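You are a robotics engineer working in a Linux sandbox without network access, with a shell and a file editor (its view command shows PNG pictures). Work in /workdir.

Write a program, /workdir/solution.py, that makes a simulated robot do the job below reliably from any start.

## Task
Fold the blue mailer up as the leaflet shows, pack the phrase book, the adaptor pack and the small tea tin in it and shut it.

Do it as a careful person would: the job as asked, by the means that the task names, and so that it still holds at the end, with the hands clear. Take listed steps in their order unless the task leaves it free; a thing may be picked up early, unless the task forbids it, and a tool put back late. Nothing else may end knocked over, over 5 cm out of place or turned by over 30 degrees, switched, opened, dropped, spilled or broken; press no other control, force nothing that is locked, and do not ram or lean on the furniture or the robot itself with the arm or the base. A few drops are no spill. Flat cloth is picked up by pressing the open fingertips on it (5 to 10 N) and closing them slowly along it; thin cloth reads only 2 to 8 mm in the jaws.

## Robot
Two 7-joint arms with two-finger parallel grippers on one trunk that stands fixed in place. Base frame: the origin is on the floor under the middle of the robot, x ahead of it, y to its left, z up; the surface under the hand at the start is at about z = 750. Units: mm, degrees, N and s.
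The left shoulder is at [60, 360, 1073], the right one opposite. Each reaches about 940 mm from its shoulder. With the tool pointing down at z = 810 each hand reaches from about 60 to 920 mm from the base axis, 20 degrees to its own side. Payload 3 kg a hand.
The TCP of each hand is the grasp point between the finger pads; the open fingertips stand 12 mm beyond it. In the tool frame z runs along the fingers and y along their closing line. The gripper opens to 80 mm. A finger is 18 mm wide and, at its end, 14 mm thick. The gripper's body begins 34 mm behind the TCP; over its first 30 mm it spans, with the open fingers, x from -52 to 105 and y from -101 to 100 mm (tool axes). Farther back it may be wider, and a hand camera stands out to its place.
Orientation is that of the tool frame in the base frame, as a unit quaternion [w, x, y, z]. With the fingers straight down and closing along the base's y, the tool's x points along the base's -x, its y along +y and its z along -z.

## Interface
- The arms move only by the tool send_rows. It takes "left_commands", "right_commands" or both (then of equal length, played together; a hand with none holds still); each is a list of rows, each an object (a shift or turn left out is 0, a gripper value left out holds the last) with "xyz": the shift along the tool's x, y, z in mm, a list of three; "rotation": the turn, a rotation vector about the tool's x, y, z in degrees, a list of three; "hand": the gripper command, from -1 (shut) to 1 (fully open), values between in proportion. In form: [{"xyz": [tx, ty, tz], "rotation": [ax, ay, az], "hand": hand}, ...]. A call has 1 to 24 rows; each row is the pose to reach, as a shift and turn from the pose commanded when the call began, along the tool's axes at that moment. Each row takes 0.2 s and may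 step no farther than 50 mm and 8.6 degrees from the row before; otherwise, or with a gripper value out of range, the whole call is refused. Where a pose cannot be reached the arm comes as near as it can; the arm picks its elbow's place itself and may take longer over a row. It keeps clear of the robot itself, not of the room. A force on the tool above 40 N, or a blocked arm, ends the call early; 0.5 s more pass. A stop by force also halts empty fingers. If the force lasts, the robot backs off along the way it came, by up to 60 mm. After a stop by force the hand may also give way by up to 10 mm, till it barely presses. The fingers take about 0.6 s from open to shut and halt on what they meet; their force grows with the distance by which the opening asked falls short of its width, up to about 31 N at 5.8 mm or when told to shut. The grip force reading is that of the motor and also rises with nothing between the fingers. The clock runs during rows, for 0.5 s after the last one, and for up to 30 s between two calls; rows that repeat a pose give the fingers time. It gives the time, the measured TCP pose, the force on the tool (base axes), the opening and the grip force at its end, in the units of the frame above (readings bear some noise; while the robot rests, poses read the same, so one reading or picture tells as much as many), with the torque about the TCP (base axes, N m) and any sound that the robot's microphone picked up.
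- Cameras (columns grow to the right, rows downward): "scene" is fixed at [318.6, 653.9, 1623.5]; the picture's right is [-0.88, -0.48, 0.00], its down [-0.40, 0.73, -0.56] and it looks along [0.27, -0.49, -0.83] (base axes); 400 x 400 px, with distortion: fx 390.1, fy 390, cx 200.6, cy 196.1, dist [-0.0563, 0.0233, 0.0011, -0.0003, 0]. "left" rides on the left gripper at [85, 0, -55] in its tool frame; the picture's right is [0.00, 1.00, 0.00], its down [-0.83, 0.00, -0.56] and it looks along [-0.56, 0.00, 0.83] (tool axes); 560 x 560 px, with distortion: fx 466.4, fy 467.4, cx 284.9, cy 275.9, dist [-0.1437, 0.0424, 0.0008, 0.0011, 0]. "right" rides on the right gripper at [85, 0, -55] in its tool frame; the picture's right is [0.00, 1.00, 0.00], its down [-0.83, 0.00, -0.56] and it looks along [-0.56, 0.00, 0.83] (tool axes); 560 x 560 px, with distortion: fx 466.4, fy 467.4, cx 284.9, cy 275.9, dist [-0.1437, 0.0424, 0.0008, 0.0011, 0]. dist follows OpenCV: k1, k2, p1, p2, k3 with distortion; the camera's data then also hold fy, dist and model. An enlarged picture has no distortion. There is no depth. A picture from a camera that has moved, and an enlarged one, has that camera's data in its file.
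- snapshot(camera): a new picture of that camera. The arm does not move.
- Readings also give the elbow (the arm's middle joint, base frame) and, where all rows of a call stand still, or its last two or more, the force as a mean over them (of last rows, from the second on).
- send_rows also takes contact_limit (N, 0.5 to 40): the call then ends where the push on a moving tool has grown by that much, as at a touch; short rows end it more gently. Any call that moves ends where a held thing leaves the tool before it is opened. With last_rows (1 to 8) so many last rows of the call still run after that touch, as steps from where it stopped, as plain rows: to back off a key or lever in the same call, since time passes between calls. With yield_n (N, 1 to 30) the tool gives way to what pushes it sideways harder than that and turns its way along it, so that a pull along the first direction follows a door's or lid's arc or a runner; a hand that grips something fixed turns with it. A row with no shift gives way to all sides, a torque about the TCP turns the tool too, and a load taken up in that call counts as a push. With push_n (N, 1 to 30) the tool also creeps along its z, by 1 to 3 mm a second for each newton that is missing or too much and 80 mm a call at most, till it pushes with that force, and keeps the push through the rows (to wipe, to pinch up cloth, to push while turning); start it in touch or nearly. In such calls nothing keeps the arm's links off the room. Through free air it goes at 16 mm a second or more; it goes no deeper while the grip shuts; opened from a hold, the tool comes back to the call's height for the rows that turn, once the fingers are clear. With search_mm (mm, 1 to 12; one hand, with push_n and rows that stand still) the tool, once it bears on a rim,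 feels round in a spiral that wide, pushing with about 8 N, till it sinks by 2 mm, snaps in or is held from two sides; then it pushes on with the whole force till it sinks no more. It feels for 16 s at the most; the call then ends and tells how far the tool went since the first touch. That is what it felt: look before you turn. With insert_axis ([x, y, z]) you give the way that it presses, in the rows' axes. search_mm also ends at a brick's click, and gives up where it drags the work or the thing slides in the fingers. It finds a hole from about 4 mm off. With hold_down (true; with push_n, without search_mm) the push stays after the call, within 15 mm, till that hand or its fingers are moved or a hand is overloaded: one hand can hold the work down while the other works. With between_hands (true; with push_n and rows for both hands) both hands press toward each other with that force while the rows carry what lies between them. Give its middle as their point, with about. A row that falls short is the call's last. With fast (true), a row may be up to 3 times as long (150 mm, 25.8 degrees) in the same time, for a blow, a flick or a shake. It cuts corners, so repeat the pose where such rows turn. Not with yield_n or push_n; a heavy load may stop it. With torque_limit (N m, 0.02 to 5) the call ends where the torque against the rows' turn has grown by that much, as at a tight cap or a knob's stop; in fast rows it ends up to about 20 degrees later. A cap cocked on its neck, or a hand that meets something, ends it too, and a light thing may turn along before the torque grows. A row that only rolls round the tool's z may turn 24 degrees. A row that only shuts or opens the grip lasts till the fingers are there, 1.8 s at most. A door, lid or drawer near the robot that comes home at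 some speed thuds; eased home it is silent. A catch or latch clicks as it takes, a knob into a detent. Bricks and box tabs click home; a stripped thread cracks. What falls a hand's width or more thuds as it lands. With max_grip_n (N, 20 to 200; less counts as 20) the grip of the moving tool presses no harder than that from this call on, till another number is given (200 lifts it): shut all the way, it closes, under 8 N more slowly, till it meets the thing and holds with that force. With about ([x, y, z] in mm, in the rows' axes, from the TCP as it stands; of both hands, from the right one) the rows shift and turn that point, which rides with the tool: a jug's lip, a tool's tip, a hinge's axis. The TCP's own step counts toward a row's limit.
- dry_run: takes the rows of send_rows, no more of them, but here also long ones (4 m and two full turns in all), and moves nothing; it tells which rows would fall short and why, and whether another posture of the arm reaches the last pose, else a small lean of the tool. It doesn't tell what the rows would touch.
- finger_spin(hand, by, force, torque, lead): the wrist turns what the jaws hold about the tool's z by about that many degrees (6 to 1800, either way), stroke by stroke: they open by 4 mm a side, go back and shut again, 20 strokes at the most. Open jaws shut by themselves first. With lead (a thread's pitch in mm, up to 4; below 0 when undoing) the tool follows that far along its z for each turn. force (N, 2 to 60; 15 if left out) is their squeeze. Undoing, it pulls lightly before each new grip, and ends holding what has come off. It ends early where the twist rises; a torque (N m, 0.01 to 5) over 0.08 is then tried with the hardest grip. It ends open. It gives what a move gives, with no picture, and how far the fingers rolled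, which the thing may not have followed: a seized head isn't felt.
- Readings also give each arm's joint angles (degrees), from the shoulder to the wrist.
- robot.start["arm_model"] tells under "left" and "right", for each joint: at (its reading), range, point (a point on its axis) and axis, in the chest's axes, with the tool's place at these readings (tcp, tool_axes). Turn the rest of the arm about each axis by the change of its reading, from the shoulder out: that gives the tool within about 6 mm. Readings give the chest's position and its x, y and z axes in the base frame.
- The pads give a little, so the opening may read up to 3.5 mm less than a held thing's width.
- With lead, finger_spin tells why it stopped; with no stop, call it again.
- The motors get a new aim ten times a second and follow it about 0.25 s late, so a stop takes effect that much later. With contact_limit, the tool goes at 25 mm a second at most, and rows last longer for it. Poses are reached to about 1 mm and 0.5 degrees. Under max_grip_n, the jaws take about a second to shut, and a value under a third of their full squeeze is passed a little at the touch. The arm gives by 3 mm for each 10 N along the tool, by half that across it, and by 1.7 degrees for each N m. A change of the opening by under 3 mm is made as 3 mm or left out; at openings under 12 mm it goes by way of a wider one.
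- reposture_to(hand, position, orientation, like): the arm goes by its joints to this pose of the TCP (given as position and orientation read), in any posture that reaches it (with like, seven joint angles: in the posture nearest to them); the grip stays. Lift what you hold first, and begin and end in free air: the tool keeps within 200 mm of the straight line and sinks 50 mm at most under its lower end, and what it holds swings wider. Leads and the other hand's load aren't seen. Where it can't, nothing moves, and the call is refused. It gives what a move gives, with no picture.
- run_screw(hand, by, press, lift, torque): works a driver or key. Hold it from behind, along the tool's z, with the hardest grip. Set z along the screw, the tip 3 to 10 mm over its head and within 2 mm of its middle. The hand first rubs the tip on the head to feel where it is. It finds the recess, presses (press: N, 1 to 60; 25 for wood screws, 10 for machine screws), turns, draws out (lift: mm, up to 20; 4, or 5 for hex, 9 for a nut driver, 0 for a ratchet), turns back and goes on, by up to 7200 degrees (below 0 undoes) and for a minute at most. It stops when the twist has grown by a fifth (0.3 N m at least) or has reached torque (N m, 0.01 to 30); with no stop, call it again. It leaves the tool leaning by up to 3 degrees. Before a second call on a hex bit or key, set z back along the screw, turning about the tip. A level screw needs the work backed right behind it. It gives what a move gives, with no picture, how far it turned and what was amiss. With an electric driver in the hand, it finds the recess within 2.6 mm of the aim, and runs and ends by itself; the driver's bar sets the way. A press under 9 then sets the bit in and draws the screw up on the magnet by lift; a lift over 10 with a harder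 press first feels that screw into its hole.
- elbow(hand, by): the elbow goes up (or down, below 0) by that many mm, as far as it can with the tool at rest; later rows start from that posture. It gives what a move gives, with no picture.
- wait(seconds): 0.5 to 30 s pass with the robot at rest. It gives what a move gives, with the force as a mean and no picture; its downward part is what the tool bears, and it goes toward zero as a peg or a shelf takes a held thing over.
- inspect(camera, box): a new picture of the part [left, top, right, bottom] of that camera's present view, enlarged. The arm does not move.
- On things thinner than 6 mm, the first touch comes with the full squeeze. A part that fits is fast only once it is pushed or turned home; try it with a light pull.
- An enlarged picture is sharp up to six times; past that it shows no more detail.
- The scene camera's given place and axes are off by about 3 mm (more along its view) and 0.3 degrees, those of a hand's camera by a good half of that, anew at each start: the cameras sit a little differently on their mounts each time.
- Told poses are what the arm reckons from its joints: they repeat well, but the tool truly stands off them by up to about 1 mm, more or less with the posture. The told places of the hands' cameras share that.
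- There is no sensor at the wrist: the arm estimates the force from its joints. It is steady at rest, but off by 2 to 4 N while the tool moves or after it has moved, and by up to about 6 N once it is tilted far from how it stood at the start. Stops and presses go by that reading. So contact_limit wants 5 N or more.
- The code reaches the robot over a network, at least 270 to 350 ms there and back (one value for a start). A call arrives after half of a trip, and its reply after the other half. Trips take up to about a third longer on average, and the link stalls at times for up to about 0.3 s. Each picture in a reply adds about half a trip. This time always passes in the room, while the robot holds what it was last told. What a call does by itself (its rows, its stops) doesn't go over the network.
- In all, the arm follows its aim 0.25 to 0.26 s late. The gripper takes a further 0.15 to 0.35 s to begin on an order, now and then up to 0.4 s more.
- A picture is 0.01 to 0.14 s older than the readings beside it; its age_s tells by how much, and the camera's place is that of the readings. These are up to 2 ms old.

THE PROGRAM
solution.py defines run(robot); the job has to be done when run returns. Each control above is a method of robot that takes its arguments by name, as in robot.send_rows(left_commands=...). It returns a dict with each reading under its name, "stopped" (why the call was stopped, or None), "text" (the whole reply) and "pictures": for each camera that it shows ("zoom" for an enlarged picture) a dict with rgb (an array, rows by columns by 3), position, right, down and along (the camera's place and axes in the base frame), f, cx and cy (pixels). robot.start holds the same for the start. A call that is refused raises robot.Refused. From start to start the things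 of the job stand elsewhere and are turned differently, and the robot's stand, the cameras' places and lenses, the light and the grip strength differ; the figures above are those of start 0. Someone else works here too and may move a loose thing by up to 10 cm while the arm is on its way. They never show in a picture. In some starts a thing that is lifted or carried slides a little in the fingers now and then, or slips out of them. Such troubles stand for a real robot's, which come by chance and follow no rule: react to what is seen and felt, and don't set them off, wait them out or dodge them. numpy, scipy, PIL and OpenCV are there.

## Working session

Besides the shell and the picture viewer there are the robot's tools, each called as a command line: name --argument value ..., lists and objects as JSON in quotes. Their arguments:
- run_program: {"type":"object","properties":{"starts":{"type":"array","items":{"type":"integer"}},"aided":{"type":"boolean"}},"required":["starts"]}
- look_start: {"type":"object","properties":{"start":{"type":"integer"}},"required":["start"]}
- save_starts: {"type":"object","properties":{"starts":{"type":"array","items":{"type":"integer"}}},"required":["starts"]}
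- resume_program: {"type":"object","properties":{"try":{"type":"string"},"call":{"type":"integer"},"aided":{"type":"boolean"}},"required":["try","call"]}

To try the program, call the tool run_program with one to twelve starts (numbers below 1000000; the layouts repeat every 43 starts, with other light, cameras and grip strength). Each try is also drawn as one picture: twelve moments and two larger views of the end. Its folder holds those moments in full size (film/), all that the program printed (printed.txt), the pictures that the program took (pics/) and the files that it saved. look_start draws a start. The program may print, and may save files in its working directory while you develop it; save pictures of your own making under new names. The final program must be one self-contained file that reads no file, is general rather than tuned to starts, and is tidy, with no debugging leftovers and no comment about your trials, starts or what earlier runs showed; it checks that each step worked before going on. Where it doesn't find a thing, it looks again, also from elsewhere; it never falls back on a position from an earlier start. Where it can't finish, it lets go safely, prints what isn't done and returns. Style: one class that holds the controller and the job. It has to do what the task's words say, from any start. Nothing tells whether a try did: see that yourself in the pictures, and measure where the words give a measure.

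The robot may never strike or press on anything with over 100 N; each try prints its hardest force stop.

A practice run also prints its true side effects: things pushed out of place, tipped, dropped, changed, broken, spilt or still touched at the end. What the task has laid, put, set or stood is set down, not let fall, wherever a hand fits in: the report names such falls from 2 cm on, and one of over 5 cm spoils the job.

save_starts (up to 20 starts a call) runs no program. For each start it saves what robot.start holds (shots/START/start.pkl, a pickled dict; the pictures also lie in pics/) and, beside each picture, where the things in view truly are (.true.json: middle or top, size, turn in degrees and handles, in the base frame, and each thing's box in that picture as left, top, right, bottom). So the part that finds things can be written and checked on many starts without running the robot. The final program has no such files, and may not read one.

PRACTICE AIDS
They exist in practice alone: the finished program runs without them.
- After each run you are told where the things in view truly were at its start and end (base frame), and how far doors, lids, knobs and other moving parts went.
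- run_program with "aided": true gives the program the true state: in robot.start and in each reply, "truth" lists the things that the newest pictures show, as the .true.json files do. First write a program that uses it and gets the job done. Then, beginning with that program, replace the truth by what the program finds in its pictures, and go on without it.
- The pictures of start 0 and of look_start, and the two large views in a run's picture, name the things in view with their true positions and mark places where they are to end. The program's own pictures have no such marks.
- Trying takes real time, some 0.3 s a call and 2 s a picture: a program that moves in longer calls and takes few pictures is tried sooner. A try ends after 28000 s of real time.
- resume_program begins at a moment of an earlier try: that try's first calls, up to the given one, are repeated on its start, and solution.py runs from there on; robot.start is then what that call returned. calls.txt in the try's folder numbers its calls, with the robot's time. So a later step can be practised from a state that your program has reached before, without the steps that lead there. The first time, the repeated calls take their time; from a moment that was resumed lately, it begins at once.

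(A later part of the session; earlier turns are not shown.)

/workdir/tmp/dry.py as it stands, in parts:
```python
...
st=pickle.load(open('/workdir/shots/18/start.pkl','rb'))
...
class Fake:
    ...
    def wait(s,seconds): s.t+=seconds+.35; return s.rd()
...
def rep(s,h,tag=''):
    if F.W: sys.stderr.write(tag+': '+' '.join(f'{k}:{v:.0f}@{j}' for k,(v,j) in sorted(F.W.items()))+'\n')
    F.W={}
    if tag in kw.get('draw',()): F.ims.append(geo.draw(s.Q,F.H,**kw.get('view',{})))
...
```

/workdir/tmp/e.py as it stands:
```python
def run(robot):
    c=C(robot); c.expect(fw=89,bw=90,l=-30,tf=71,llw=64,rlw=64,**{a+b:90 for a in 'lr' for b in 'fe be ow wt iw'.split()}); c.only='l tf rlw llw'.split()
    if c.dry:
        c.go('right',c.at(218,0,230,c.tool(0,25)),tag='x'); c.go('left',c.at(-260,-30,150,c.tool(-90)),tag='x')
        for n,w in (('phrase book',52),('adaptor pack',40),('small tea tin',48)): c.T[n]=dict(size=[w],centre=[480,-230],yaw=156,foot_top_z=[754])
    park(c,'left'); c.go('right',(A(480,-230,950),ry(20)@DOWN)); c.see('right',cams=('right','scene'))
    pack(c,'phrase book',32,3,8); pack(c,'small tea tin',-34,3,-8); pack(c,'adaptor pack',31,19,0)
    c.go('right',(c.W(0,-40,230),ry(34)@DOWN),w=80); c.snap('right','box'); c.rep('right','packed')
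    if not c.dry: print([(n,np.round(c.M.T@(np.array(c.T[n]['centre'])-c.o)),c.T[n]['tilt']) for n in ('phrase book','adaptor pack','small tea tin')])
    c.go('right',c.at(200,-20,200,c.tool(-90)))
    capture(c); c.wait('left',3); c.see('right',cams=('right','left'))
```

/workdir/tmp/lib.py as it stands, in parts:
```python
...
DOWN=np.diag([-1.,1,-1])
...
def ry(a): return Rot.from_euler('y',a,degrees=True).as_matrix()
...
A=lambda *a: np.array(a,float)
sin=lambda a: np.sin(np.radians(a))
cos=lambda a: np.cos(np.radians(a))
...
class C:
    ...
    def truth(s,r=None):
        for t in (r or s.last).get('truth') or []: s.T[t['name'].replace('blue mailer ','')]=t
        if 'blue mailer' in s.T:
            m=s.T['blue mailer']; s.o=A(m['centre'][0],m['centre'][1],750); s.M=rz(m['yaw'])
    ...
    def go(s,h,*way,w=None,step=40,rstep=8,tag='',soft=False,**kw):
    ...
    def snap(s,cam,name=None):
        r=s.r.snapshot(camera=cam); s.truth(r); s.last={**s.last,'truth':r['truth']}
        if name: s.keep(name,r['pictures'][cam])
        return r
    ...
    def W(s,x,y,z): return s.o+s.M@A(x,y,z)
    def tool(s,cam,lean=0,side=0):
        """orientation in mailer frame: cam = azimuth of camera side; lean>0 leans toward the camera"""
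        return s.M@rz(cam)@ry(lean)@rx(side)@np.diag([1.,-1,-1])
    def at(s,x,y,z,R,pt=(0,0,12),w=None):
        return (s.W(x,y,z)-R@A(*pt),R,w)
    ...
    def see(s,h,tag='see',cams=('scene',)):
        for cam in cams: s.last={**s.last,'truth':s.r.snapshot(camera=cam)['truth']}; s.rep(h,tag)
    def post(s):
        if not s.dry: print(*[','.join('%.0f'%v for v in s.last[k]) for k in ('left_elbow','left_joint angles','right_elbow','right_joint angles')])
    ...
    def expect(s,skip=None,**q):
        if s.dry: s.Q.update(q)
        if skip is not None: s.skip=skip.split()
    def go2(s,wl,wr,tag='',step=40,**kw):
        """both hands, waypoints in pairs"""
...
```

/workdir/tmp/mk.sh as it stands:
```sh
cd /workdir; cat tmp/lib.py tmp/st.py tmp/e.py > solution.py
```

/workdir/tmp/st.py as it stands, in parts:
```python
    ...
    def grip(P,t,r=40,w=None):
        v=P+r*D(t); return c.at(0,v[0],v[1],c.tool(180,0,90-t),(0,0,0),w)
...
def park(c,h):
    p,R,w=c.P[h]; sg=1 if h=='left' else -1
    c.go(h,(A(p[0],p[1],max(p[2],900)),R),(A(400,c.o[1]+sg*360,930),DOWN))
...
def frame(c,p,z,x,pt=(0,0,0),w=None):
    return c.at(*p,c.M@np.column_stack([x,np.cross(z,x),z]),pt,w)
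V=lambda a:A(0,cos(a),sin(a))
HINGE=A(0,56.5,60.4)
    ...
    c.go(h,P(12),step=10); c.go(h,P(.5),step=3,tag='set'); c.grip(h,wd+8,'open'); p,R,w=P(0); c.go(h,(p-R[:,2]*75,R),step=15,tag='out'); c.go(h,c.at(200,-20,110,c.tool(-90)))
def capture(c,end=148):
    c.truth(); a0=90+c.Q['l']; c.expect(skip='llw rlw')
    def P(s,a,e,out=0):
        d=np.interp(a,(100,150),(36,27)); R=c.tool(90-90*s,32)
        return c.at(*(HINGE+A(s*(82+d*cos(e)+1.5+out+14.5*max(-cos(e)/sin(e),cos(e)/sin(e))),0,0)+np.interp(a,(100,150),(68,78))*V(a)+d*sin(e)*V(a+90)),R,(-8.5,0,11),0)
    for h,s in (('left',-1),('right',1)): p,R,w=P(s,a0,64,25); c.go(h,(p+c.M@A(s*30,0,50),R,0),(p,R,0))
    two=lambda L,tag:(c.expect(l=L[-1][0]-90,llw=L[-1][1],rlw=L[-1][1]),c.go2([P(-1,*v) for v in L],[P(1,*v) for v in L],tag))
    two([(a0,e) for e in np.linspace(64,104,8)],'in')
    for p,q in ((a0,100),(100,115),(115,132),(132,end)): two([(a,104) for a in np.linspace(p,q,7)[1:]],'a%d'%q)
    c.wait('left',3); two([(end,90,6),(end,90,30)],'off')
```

View /workdir/tmp/o.png

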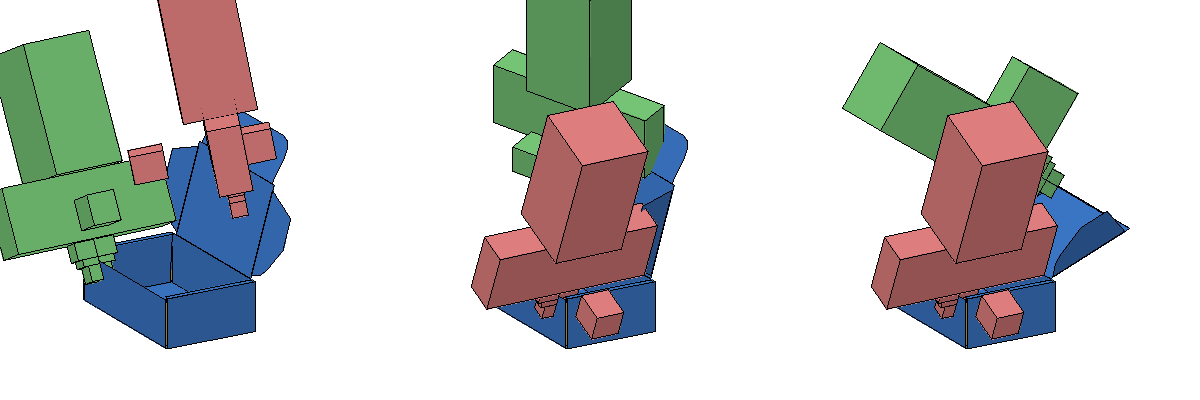

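```bash
cd /workdir; sed -i "s/        if name: s.keep(name,r\['pictures'\]\[cam\])/        if name and not s.dry: s.keep(name,r['pictures'][cam])/" tmp/lib.py; sed -i "s/'phrase book',32,3,8)/'phrase book',32,3,11)/; s/'small tea tin',-34,3,-8)/'small tea tin',-34,3,-11)/" tmp/e.py; sed -i "s/np.interp(a,(100,150),(68,78))/np.interp(a,(60,150),(58,78))/; s/d=np.interp(a,(100,150),(36,27))/d=np.interp(a,(60,150),(38,28))/" tmp/st.py; sh tmp/mk.sh; python3 tmp/dry.py "at=(475,192,-87)" both=0 tips=1 "draw=('in','a148')" "view=dict(az=-70,el=20,c=(0,40,130))"
```

```text
time 97set: r.body/liw:3@3 r.body/lwt:3@3
open: r.body/liw:3@0 r.body/lwt:3@0 r.tip+/floor:1@0 r.tip+/table:4@0 r.up-/riw:4@0
out: r.body/liw:3@0 r.body/lwt:3@0
set: r.body/riw:5@3 r.body/rwt:5@3
open: r.body/riw:5@0 r.body/rwt:5@0 r.tip-/floor:1@0 r.tip-/table:4@0 r.up+/liw:4@0
out: r.body/riw:5@0 r.body/rwt:5@0
open: r.up-/riw:5@0 r.up-/rwt:5@0
out: r.up-/riw:6@0 r.up-/rwt:6@0
a100: l.mid+/l:2@1 l.mid-/l:2@0 l.tip+/l:-5@1 l.tip-/l:-4@0 r.mid+/l:2@0 r.mid-/l:2@1 r.tip+/l:-4@0 r.tip-/l:-5@1
a115: l.mid+/l:3@0 l.tip+/l:-1@0 r.mid-/l:3@0 r.tip-/l:-1@0
a132: l.mid+/l:4@0 l.mid-/l:4@0 l.tip+/l:-3@0 l.tip-/l:4@0 r.mid+/l:4@0 r.mid-/l:4@0 r.tip+/l:4@0 r.tip-/l:-3@0
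a148: l.mid+/l:4@1 l.mid-/l:4@0 l.tip+/l:-2@0 l.tip-/l:2@0 r.mid+/l:4@0 r.mid-/l:4@1 r.tip+/l:2@0 r.tip-/l:-2@0
```

```bash
cd /workdir; sed -i "s/'phrase book',32,3,11)/'phrase book',32,5,9)/; s/'small tea tin',-34,3,-11)/'small tea tin',-34,5,-9)/" tmp/e.py; sh tmp/mk.sh; python3 tmp/dry.py "at=(475,192,-87)" both=0 lim=8 "draw=('in','a148')" "view=dict(az=-70,el=20,c=(0,40,130))"
```

```text
time 97set: r.body/liw:6@3 r.body/lwt:6@3 r.body/riw:7@3 r.body/row:8@3 r.body/rwt:7@3
open: r.body/liw:6@0 r.body/lwt:6@0 r.body/riw:7@0 r.body/row:8@0 r.body/rwt:7@0 r.mid-/riw:7@0 r.up-/rfe:7@0 r.up-/riw:3@0 r.up-/rwt:5@0
out: r.body/liw:6@0 r.body/lwt:6@0 r.up-/riw:6@0 r.up-/rwt:6@0
set: r.body/liw:6@3 r.body/low:7@3 r.body/lwt:6@3
open: r.body/liw:6@0 r.body/low:7@0 r.body/lwt:6@0 r.mid+/liw:7@0 r.up+/lbe:8@0 r.up+/lfe:7@0 r.up+/liw:3@0 r.up+/lwt:5@0
out: r.up+/liw:5@0 r.up+/lwt:5@0
set: r.body/riw:8@3 r.body/row:8@3 r.body/rwt:8@3
open: r.body/riw:8@0 r.body/row:8@0 r.body/rwt:8@0 r.up-/riw:5@0 r.up-/rwt:5@0
out: r.up-/riw:6@0 r.up-/rwt:6@0
a100: l.mid+/l:2@1 l.mid-/l:2@0 l.up+/l:7@1 l.up-/l:6@0 r.mid+/l:2@0 r.mid-/l:2@1 r.up+/l:6@0 r.up-/l:7@1
a115: l.mid+/l:3@0 l.up+/l:7@0 r.mid-/l:3@0 r.up-/l:7@0
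a132: l.mid+/l:4@0 l.mid-/l:4@0 l.up+/l:8@1 l.up-/l:8@0 r.mid+/l:4@0 r.mid-/l:4@0 r.up+/l:8@0 r.up-/l:8@1
a148: l.mid+/l:4@1 l.mid-/l:4@0 r.mid+/l:4@0 r.mid-/l:4@1
```

View /workdir/tmp/o.png

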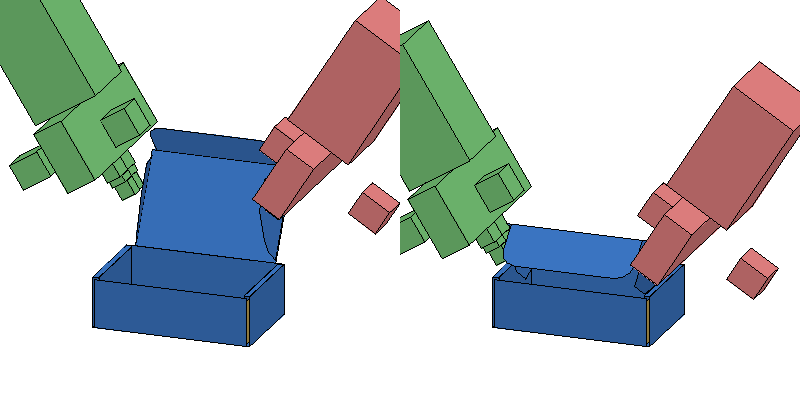

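resume_program --try "067_start18" --call 253 --aided true

```text
start 18: the program ran to its end; ended at 648 s after 46 calls; force stops 0; side effects: none; picture: runs/068_start18/film.png
truly, at the start (base frame, mm): blue mailer middle [481.0, 73.0, 751.0], turned 8.0 degrees; phrase book middle [441.0, -316.0, 762.0], turned 159.0 degrees; blue mailer inside top [480.0, 77.0, 753.0], turned 8.0 degrees; adaptor pack middle [480.0, -229.0, 763.0], turned 152.0 degrees; small tea tin middle [514.0, -154.0, 762.0], turned 156.0 degrees; gift tray middle [473.0, -245.0, 754.0], turned 156.0 degrees; blue mailer right back ear middle [583.0, 173.0, 751.0], turned to 0.0 degrees (shut 90.0, open 0.0); blue mailer back wall middle [469.0, 158.0, 751.0], turned to -0.0 degrees (shut 90.0, open 0.0); blue mailer right outer wall middle [602.0, 90.0, 751.0], turned to -0.0 degrees (shut 90.0, open 0.0); blue mailer right lid wing middle [559.0, 256.0, 751.0], turned to 0.0 degrees (shut 90.0, open 0.0); blue mailer right wall top middle [634.0, 95.0, 751.0], turned to 0.0 degrees (shut 90.0, open 0.0); blue mailer lid middle [457.0, 241.0, 751.0], turned to -0.0 degrees (shut 90.0, open 0.0); blue mailer right inner wall middle [666.0, 100.0, 751.0], turned to 0.0 degrees (shut 90.0, open 0.0); blue mailer right front ear middle [607.0, 6.0, 751.0], turned to -0.0 degrees (shut 90.0, open 0.0); blue mailer front wall middle [493.0, -12.0, 751.0], turned to 0.0 degrees (shut 90.0, open 0.0); leaflet middle [818.0, 230.0, 883.0], turned -90.0 degrees
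truly, at the end (base frame, mm): blue mailer middle [456.0, 188.0, 751.0], turned -86.0 degrees; blue mailer left wall top middle [449.0, 278.0, 810.0], turned to 86.2 degrees (shut 90.0, open 0.0); blue mailer right wall top middle [462.0, 98.0, 809.0], turned to 91.7 degrees (shut 90.0, open 0.0); blue mailer left outer wall middle [449.0, 281.0, 781.0], turned to 89.5 degrees (shut 90.0, open 0.0); blue mailer right outer wall middle [462.0, 95.0, 781.0], turned to 89.5 degrees (shut 90.0, open 0.0); blue mailer left inner wall middle [449.0, 274.0, 781.0], turned to 93.0 degrees (shut 90.0, open 0.0); blue mailer right inner wall middle [462.0, 102.0, 781.0], turned to 87.6 degrees (shut 90.0, open 0.0); blue mailer left front ear middle [418.0, 276.0, 779.0], turned to 89.5 degrees (shut 90.0, open 0.0); blue mailer right front ear middle [430.0, 96.0, 779.0], turned to 89.5 degrees (shut 90.0, open 0.0); blue mailer left back ear middle [480.0, 280.0, 779.0], turned to 89.5 degrees (shut 90.0, open 0.0); blue mailer right back ear middle [493.0, 100.0, 779.0], turned to 89.5 degrees (shut 90.0, open 0.0); blue mailer right lid wing middle [526.0, 102.0, 868.0], turned to 64.6 degrees (shut 90.0, open 0.0); blue mailer left lid wing middle [514.0, 284.0, 868.0], turned to 64.4 degrees (shut 90.0, open 0.0); blue mailer front wall middle [399.0, 184.0, 780.0], turned to 90.1 degrees (shut 90.0, open 0.0); blue mailer back wall middle [511.0, 192.0, 781.0], turned to 90.8 degrees (shut 90.0, open 0.0); blue mailer lid middle [537.0, 194.0, 858.0], turned to -28.6 degrees (shut 90.0, open 0.0)
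truly, parts that move: blue mailer right back ear turns from 90 (shut) to 0 (open) degrees: 0 at the start, 0 to 89.5 on the way, 89.5 at the end; blue mailer back wall turns from 90 (shut) to 0 (open) degrees: -0 at the start, -0 to 90.8 on the way, 90.8 at the end; blue mailer right outer wall turns from 90 (shut) to 0 (open) degrees: -0 at the start, -0 to 89.5 on the way, 89.5 at the end; blue mailer right lid wing turns from 90 (shut) to 0 (open) degrees: 0 at the start, -1.2 to 111.9 on the way, 64.6 at the end; blue mailer right wall top turns from 90 (shut) to 0 (open) degrees: 0 at the start, 0 to 91.7 on the way, 91.7 at the end; blue mailer lid turns from 90 (shut) to 0 (open) degrees: -0 at the start, -64.7 to -0 on the way, -28.6 at the end; blue mailer right inner wall turns from 90 (shut) to 0 (open) degrees: 0 at the start, 0 to 87.6 on the way, 87.6 at the end; blue mailer right front ear turns from 90 (shut) to 0 (open) degrees: -0 at the start, -0 to 89.5 on the way, 89.5 at the end
-0,-0 F -0,0,1 w25.8 g0 oF 2,-1,2 | 0,0,1 -87 0 llw=64 l=-30 rlw=64 tf=71
+7 grip r e -1,1,1 r 0,-0,0 F 1,2,-0 w51.5 g19 | 0,0,1 -87 0 llw=64 l=-30 tf=71
+8 over r e -1,0,1 r 0,0,0 F 1,2,-1 w51.2 g17 | 0,0,1 -87 0 llw=64 l=-30 rlw=64 tf=71
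+10 set r e -1,2,4 r 0,0,0 F 1,1,4 w51.2 g17 oF 1,-2,2 | 0,1,1 -87 0 llw=64 l=-30 rlw=64 tf=71
+11 open r e -1,2,4 r 0,0,0 F 1,1,-1 w60.2 g0 oF 1,-2,2 | 0,1,1 -87 0 llw=64 l=-30 rlw=64 tf=71
+12 out r e -1,0,1 r 1,-0,0 F 0,0,-1 w60.2 g0 oF 1,-3,2 | 0,1,1 -87 0 llw=64 l=-30 rlw=64 tf=71
+16 grip r e -1,1,2 r 0,-0,0 F 0,2,-1 w46.8 g19 oF 2,-2,3 | 0,1,1 -87 0 llw=64 l=-30 rlw=64
+17 over r e -1,0,1 r 0,-0,0 F 0,0,-1 w46.8 g18 oF 2,-2,2 | 0,1,1 -87 0 llw=64 l=-30 rlw=64 tf=71
+19 set r e -0,1,1 r 0,-0,0 F 1,0,-0 w46.8 g18 oF 1,-2,2 | 0,1,1 -87 0 llw=64 l=-30 rlw=64 tf=71
+20 open r e -0,1,1 r 0,-0,0 F 1,0,0 w55.8 g0 oF 1,-2,2 | 3,1,1 -86 0 llw=64 l=-30 rlw=64 tf=71
+21 out r e -0,0,1 r 0,-0,0 F 1,1,-1 w55.8 g0 oF 2,-2,3 | 3,1,1 -86 0 llw=64 l=-30 rlw=64 tf=71
+25 grip r e -1,1,2 r 0,-0,0 F 1,0,-0 w38.9 g18 | 3,1,1 -86 0 llw=64 l=-30 rlw=64 tf=71
+26 over r e -1,0,1 r 0,-0,0 F 1,1,-0 w38.9 g17 | 3,1,1 -86 0 llw=64 l=-30 rlw=64 tf=71
+28 set r e -1,1,1 r 0,-0,-0 F 1,0,2 w38.9 g18 | 3,1,1 -86 0 llw=64 l=-30 rlw=64 tf=71
+29 open r e -1,1,0 r 0,-0,-0 F 0,0,-1 w47.9 g0 | 3,1,1 -86 0 llw=64 l=-30 rlw=64 tf=71
+30 out r e -1,-0,1 r 0,-0,-0 F 1,1,0 w47.9 g0 | 3,1,1 -86 0 llw=64 l=-30 rlw=64 tf=71
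+33 packed r e -0,-0,1 r 0,0,0 F 1,-0,0 w79.9 g0 | 0,0,1 -86 0 llw=64 l=-30 rlw=64 tf=71
[('phrase book', array([33., -5., 11.]), 0), ('adaptor pack', array([27., -6., 28.]), 0), ('small tea tin', array([-35.,  -6.,  12.]), 0)]
+37 in l e 0,-0,1 r 0,-0,-0 F -1,1,-2 w0.0 g25 oF 3,0,-0 | -1,1,2 -86 0 llw=104 l=-31 rlw=104 tf=71
+38 a100 l e 0,-0,1 r 0,-0,-0 F 1,-0,1 w0.0 g25 | -0,-16,1 -86 0 llw=100 l=-19 rlw=100 tf=71
+39 a115 l e 0,-0,1 r 0,-0,-0 F -0,1,1 w0.0 g25 | -0,-20,1 -86 0 llw=99 l=-17 rlw=97
+40 a132 l e 1,-0,0 r 0,-0,-0 F -1,-1,0 w0.0 g25 | -0,-20,1 -86 0 llw=75 l=-28 rlw=74
+41 a148 l e 0,-0,1 r 0,-0,-0 F 0,-2,0 w0.0 g25 | -0,-20,1 -86 0 llw=73 rlw=72
+42 wait l e 0,0,1 r 0,-0,-0 F 0,-1,-0 w0.0 g25 | -0,-20,1 -86 0 llw=73 rlw=72
+43 off l e 0,-1,1 r 0,-0,-0 F 2,-1,1 w0.0 g25 | -0,-20,1 -86 0 llw=64 rlw=65
+44 wait l e 0,-1,1 r 0,-0,-0 F 2,-1,1 w0.0 g25 | -0,-20,1 -86 0 llw=64 rlw=65
+45 see r e -0,1,1 r 0,-0,-0 F 1,1,-1 w0.0 g10 | -0,-20,1 -86 0 llw=64 rlw=65
+46 see r e -0,1,1 r 0,-0,-0 F 1,1,-1 w0.0 g10 | -0,-20,1 -86 0 rlw=65
```

```bash
cd /workdir
python3 - <<'E'
s=open('tmp/st.py').read()
s=s[:s.index("def capture")]+'''def wedge(c,apex,a,m,n,half,lam,r,w,clear):
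    b=m*cos(half)+n*sin(half); k=n*cos(half)-m*sin(half); z=b*sin(lam)-a*cos(lam)
    return frame(c,apex+m*r-n*(1.45+clear)+k*w/2,z,-(a*sin(lam)+b*cos(lam)),(0,0,12),w)
def side(c,s,a,r,w,clear=0,dz=0): return wedge(c,HINGE+A(s*82,0,dz)+68*V(a),V(a),A(-s,0,0),V(a+90),17,72,r,w,clear)
def capture(c,end=134):
    c.truth(); a0=90+c.Q['l']; c.expect(skip='llw rlw')
    for h,s in (('left',-1),('right',1)):
        p,R,w=side(c,s,a0,-45,40,6); c.go(h,(p+c.M@A(s*40,-20,110),c.tool(90-90*s,30),40),(p+c.M@A(s*20,0,50),R),(p,R),tag='side'); c.post()
    two=lambda L,tag,**k:c.go2([side(c,-1,*v) for v in L],[side(c,1,*v) for v in L],tag,**k)
    two([(a0,r,40,6) for r in np.linspace(-40,28,12)],'in')
    two([(a0,28,w,k) for w,k in ((36,4),(32,2),(28,1),(24,0),(20,0),(20,0))],'fold')
    c.go2(*[[side(c,s,a0,28,20)[:2]+(0,)]*3 for s in (-1,1)],'pinch',max_grip_n=200)
    if c.dry:
        for h in c.P: c.grip(h,20)
    for p,q in ((a0,95),(95,115),(115,end)):
        c.expect(skip='llw rlw l tf'); c.go2(*[[side(c,s,a,28,20,0,-2)[:2] for a in np.linspace(p,q,7)[1:]] for s in (-1,1)],'a%d'%q)
    c.expect(l=end-90,skip='llw rlw'); c.post()
def leave(c,h,s,a):
    c.go(h,*[side(c,s,a,28,w,k) for w,k in ((24,1),(28,2),(30,3))],side(c,s,a,10,32,4),side(c,s,a,-40,32,6),step=10,tag='leave')
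    p,R,w=c.P[h]; c.go(h,(p+c.M@A(s*20,0,50),R),(p+c.M@A(s*50,0,130),c.tool(90-90*s,30)))
def shut(c,a0=134,x=0):
    h='right'; leave(c,h,1,a0); c.expect(rlw=88,skip='llw tf')
    P=lambda a,r,w,k=0,half=25,d=(0,0,0):wedge(c,HINGE+A(x,0,0)+109.5*V(a)+d,A(1,0,0),-V(a),V(a+90),half,90+15,r,w,k)
    def P(a,r,w,k=0,half=25,d=(0,0,0)):
        p,R,w=wedge(c,HINGE+A(x,0,0)+109.5*V(a)+d,A(1,0,0),-V(a),V(a+90),half,75,r,w,k); return p,R,w
    c.go(h,P(a0,-30,45,5,d=(20,-10,50)),P(a0,-30,45,5),tag='front'); c.post()
    c.go(h,*[P(a0,r,45,k) for r,k in zip(np.linspace(-25,28,8),(5,5,5,5,4,3,2,1))],tag='in')
    c.go(h,*[P(a0,28,w) for w in (41,37,33,29,25,25)],tag='fold')
    leave(c,'left',-1,a0); c.expect(skip='llw rlw tf l')
    for p,q in ((a0,150),(150,163)): c.go(h,*[P(a,28,25) for a in np.linspace(p,q,6)[1:]],tag='a%d'%q)
    c.post(); c.go(h,*[P(163,28,w,0,f) for w,f in zip(np.linspace(25,42,8)[1:],np.linspace(25,65,8)[1:])],tag='free')
    c.go(h,*[P(a,28,42,0,65+(a-163)*.8) for a in (166,169,172,175,178)],tag='a178')
    for a in (181,184,187): c.go(h,P(a,28,42,0,78),tag='a%d'%a)
    p,R,w=c.P[h]; c.go(h,(p+A(0,0,60),R),tag='up')
'''
open('tmp/st.py','w').write(s)
E
cat > tmp/e.py <<'E'
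def run(robot):
    c=C(robot); c.expect(fw=89,bw=90,l=-30,tf=71,llw=64,rlw=64,**{a+b:90 for a in 'lr' for b in 'fe be ow wt iw'.split()}); c.only='l tf rlw llw'.split()
    if c.dry: c.go('right',c.at(0,-40,230,c.tool(-90)),tag='x'); park(c,'left')
    c.see('right',cams=('right','scene'))
    capture(c); shut(c); c.wait('left',5); c.go('right',(c.W(0,-40,230),ry(34)@DOWN),w=80); c.snap('right','box'); c.rep('right','end')
E
sh tmp/mk.sh; python3 tmp/dry.py "at=(475,192,-87)" both=0 lim=8 "draw=('pinch','a134','fold')" "view=dict(az=-70,el=20,c=(0,40,130),sc=.7)"
```

```text
time 83x: ARM boss/j7:-37@10 ARM cam/j7:-52@11 l.cam/o.body:-0@8 l.cam/o.wrist:-15@10 l.wrist/o.wrist:11@9
see: ARM body/body:-17@6 ARM boss/j7:-50@2 ARM boss/l6:-18@5 ARM cam/j7:-59@1 l.body/o.block:-11@4 l.body/o.body:-6@7 l.body/o.up+:14@6 l.body/o.wrist:-11@5 l.cam/o.body:-14@4 l.cam/o.wrist:-10@0 l.mid-/o.block:11@3 l.tip-/o.block:11@3 l.up-/o.block:11@3 l.up-/o.body:13@6 l.wrist/o.wrist:-11@3
side: ARM elbow/l6:37@21
fold: l.mid+/l:4@3 l.up+/l:6@3 r.mid-/l:4@4 r.up-/l:7@4
pinch: l.mid+/l:-4@0 l.mid-/l:-1@0 l.up+/l:-2@0 l.up-/l:-1@0 r.mid+/l:-1@0 r.mid-/l:-4@0 r.up+/l:-1@0 r.up-/l:-2@0
a95: l.mid+/l:4@0 l.up+/l:6@0 r.mid-/l:4@0 r.up-/l:7@0
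a134: lJ7:2@5
leave: r.mid-/l:5@0 r.up-/l:8@0
in: ARM fing/fing:38@7 r.mid+/l:7@7
fold: ARM fing/fing:36@5 r.mid+/l:6@4
leave: ARM fing/fing:36@0 l.mid+/l:5@0 l.up+/l:7@0 lJ7:1@10
a150: lJ7:4@0
a163: r.mid-/fw:5@4
```

```bash
cd /workdir; wc -l tmp/*.py; cat tmp/e.py
```

```text
   20 tmp/caps.py
   60 tmp/dry.py
    5 tmp/e.py
    8 tmp/e_lid.py
   90 tmp/geo.py
   26 tmp/kin.py
   17 tmp/lay.py
  163 tmp/lib.py
   17 tmp/mos.py
    6 tmp/q.py
   10 tmp/sh.py
  193 tmp/st.py
   16 tmp/vis.py
  631 total
def run(robot):
    c=C(robot); c.expect(fw=89,bw=90,l=-30,tf=71,llw=64,rlw=64,**{a+b:90 for a in 'lr' for b in 'fe be ow wt iw'.split()}); c.only='l tf rlw llw'.split()
    if c.dry: c.go('right',c.at(0,-40,230,c.tool(-90)),tag='x'); park(c,'left')
    c.see('right',cams=('right','scene'))
    capture(c); shut(c); c.wait('left',5); c.go('right',(c.W(0,-40,230),ry(34)@DOWN),w=80); c.snap('right','box'); c.rep('right','end')
```

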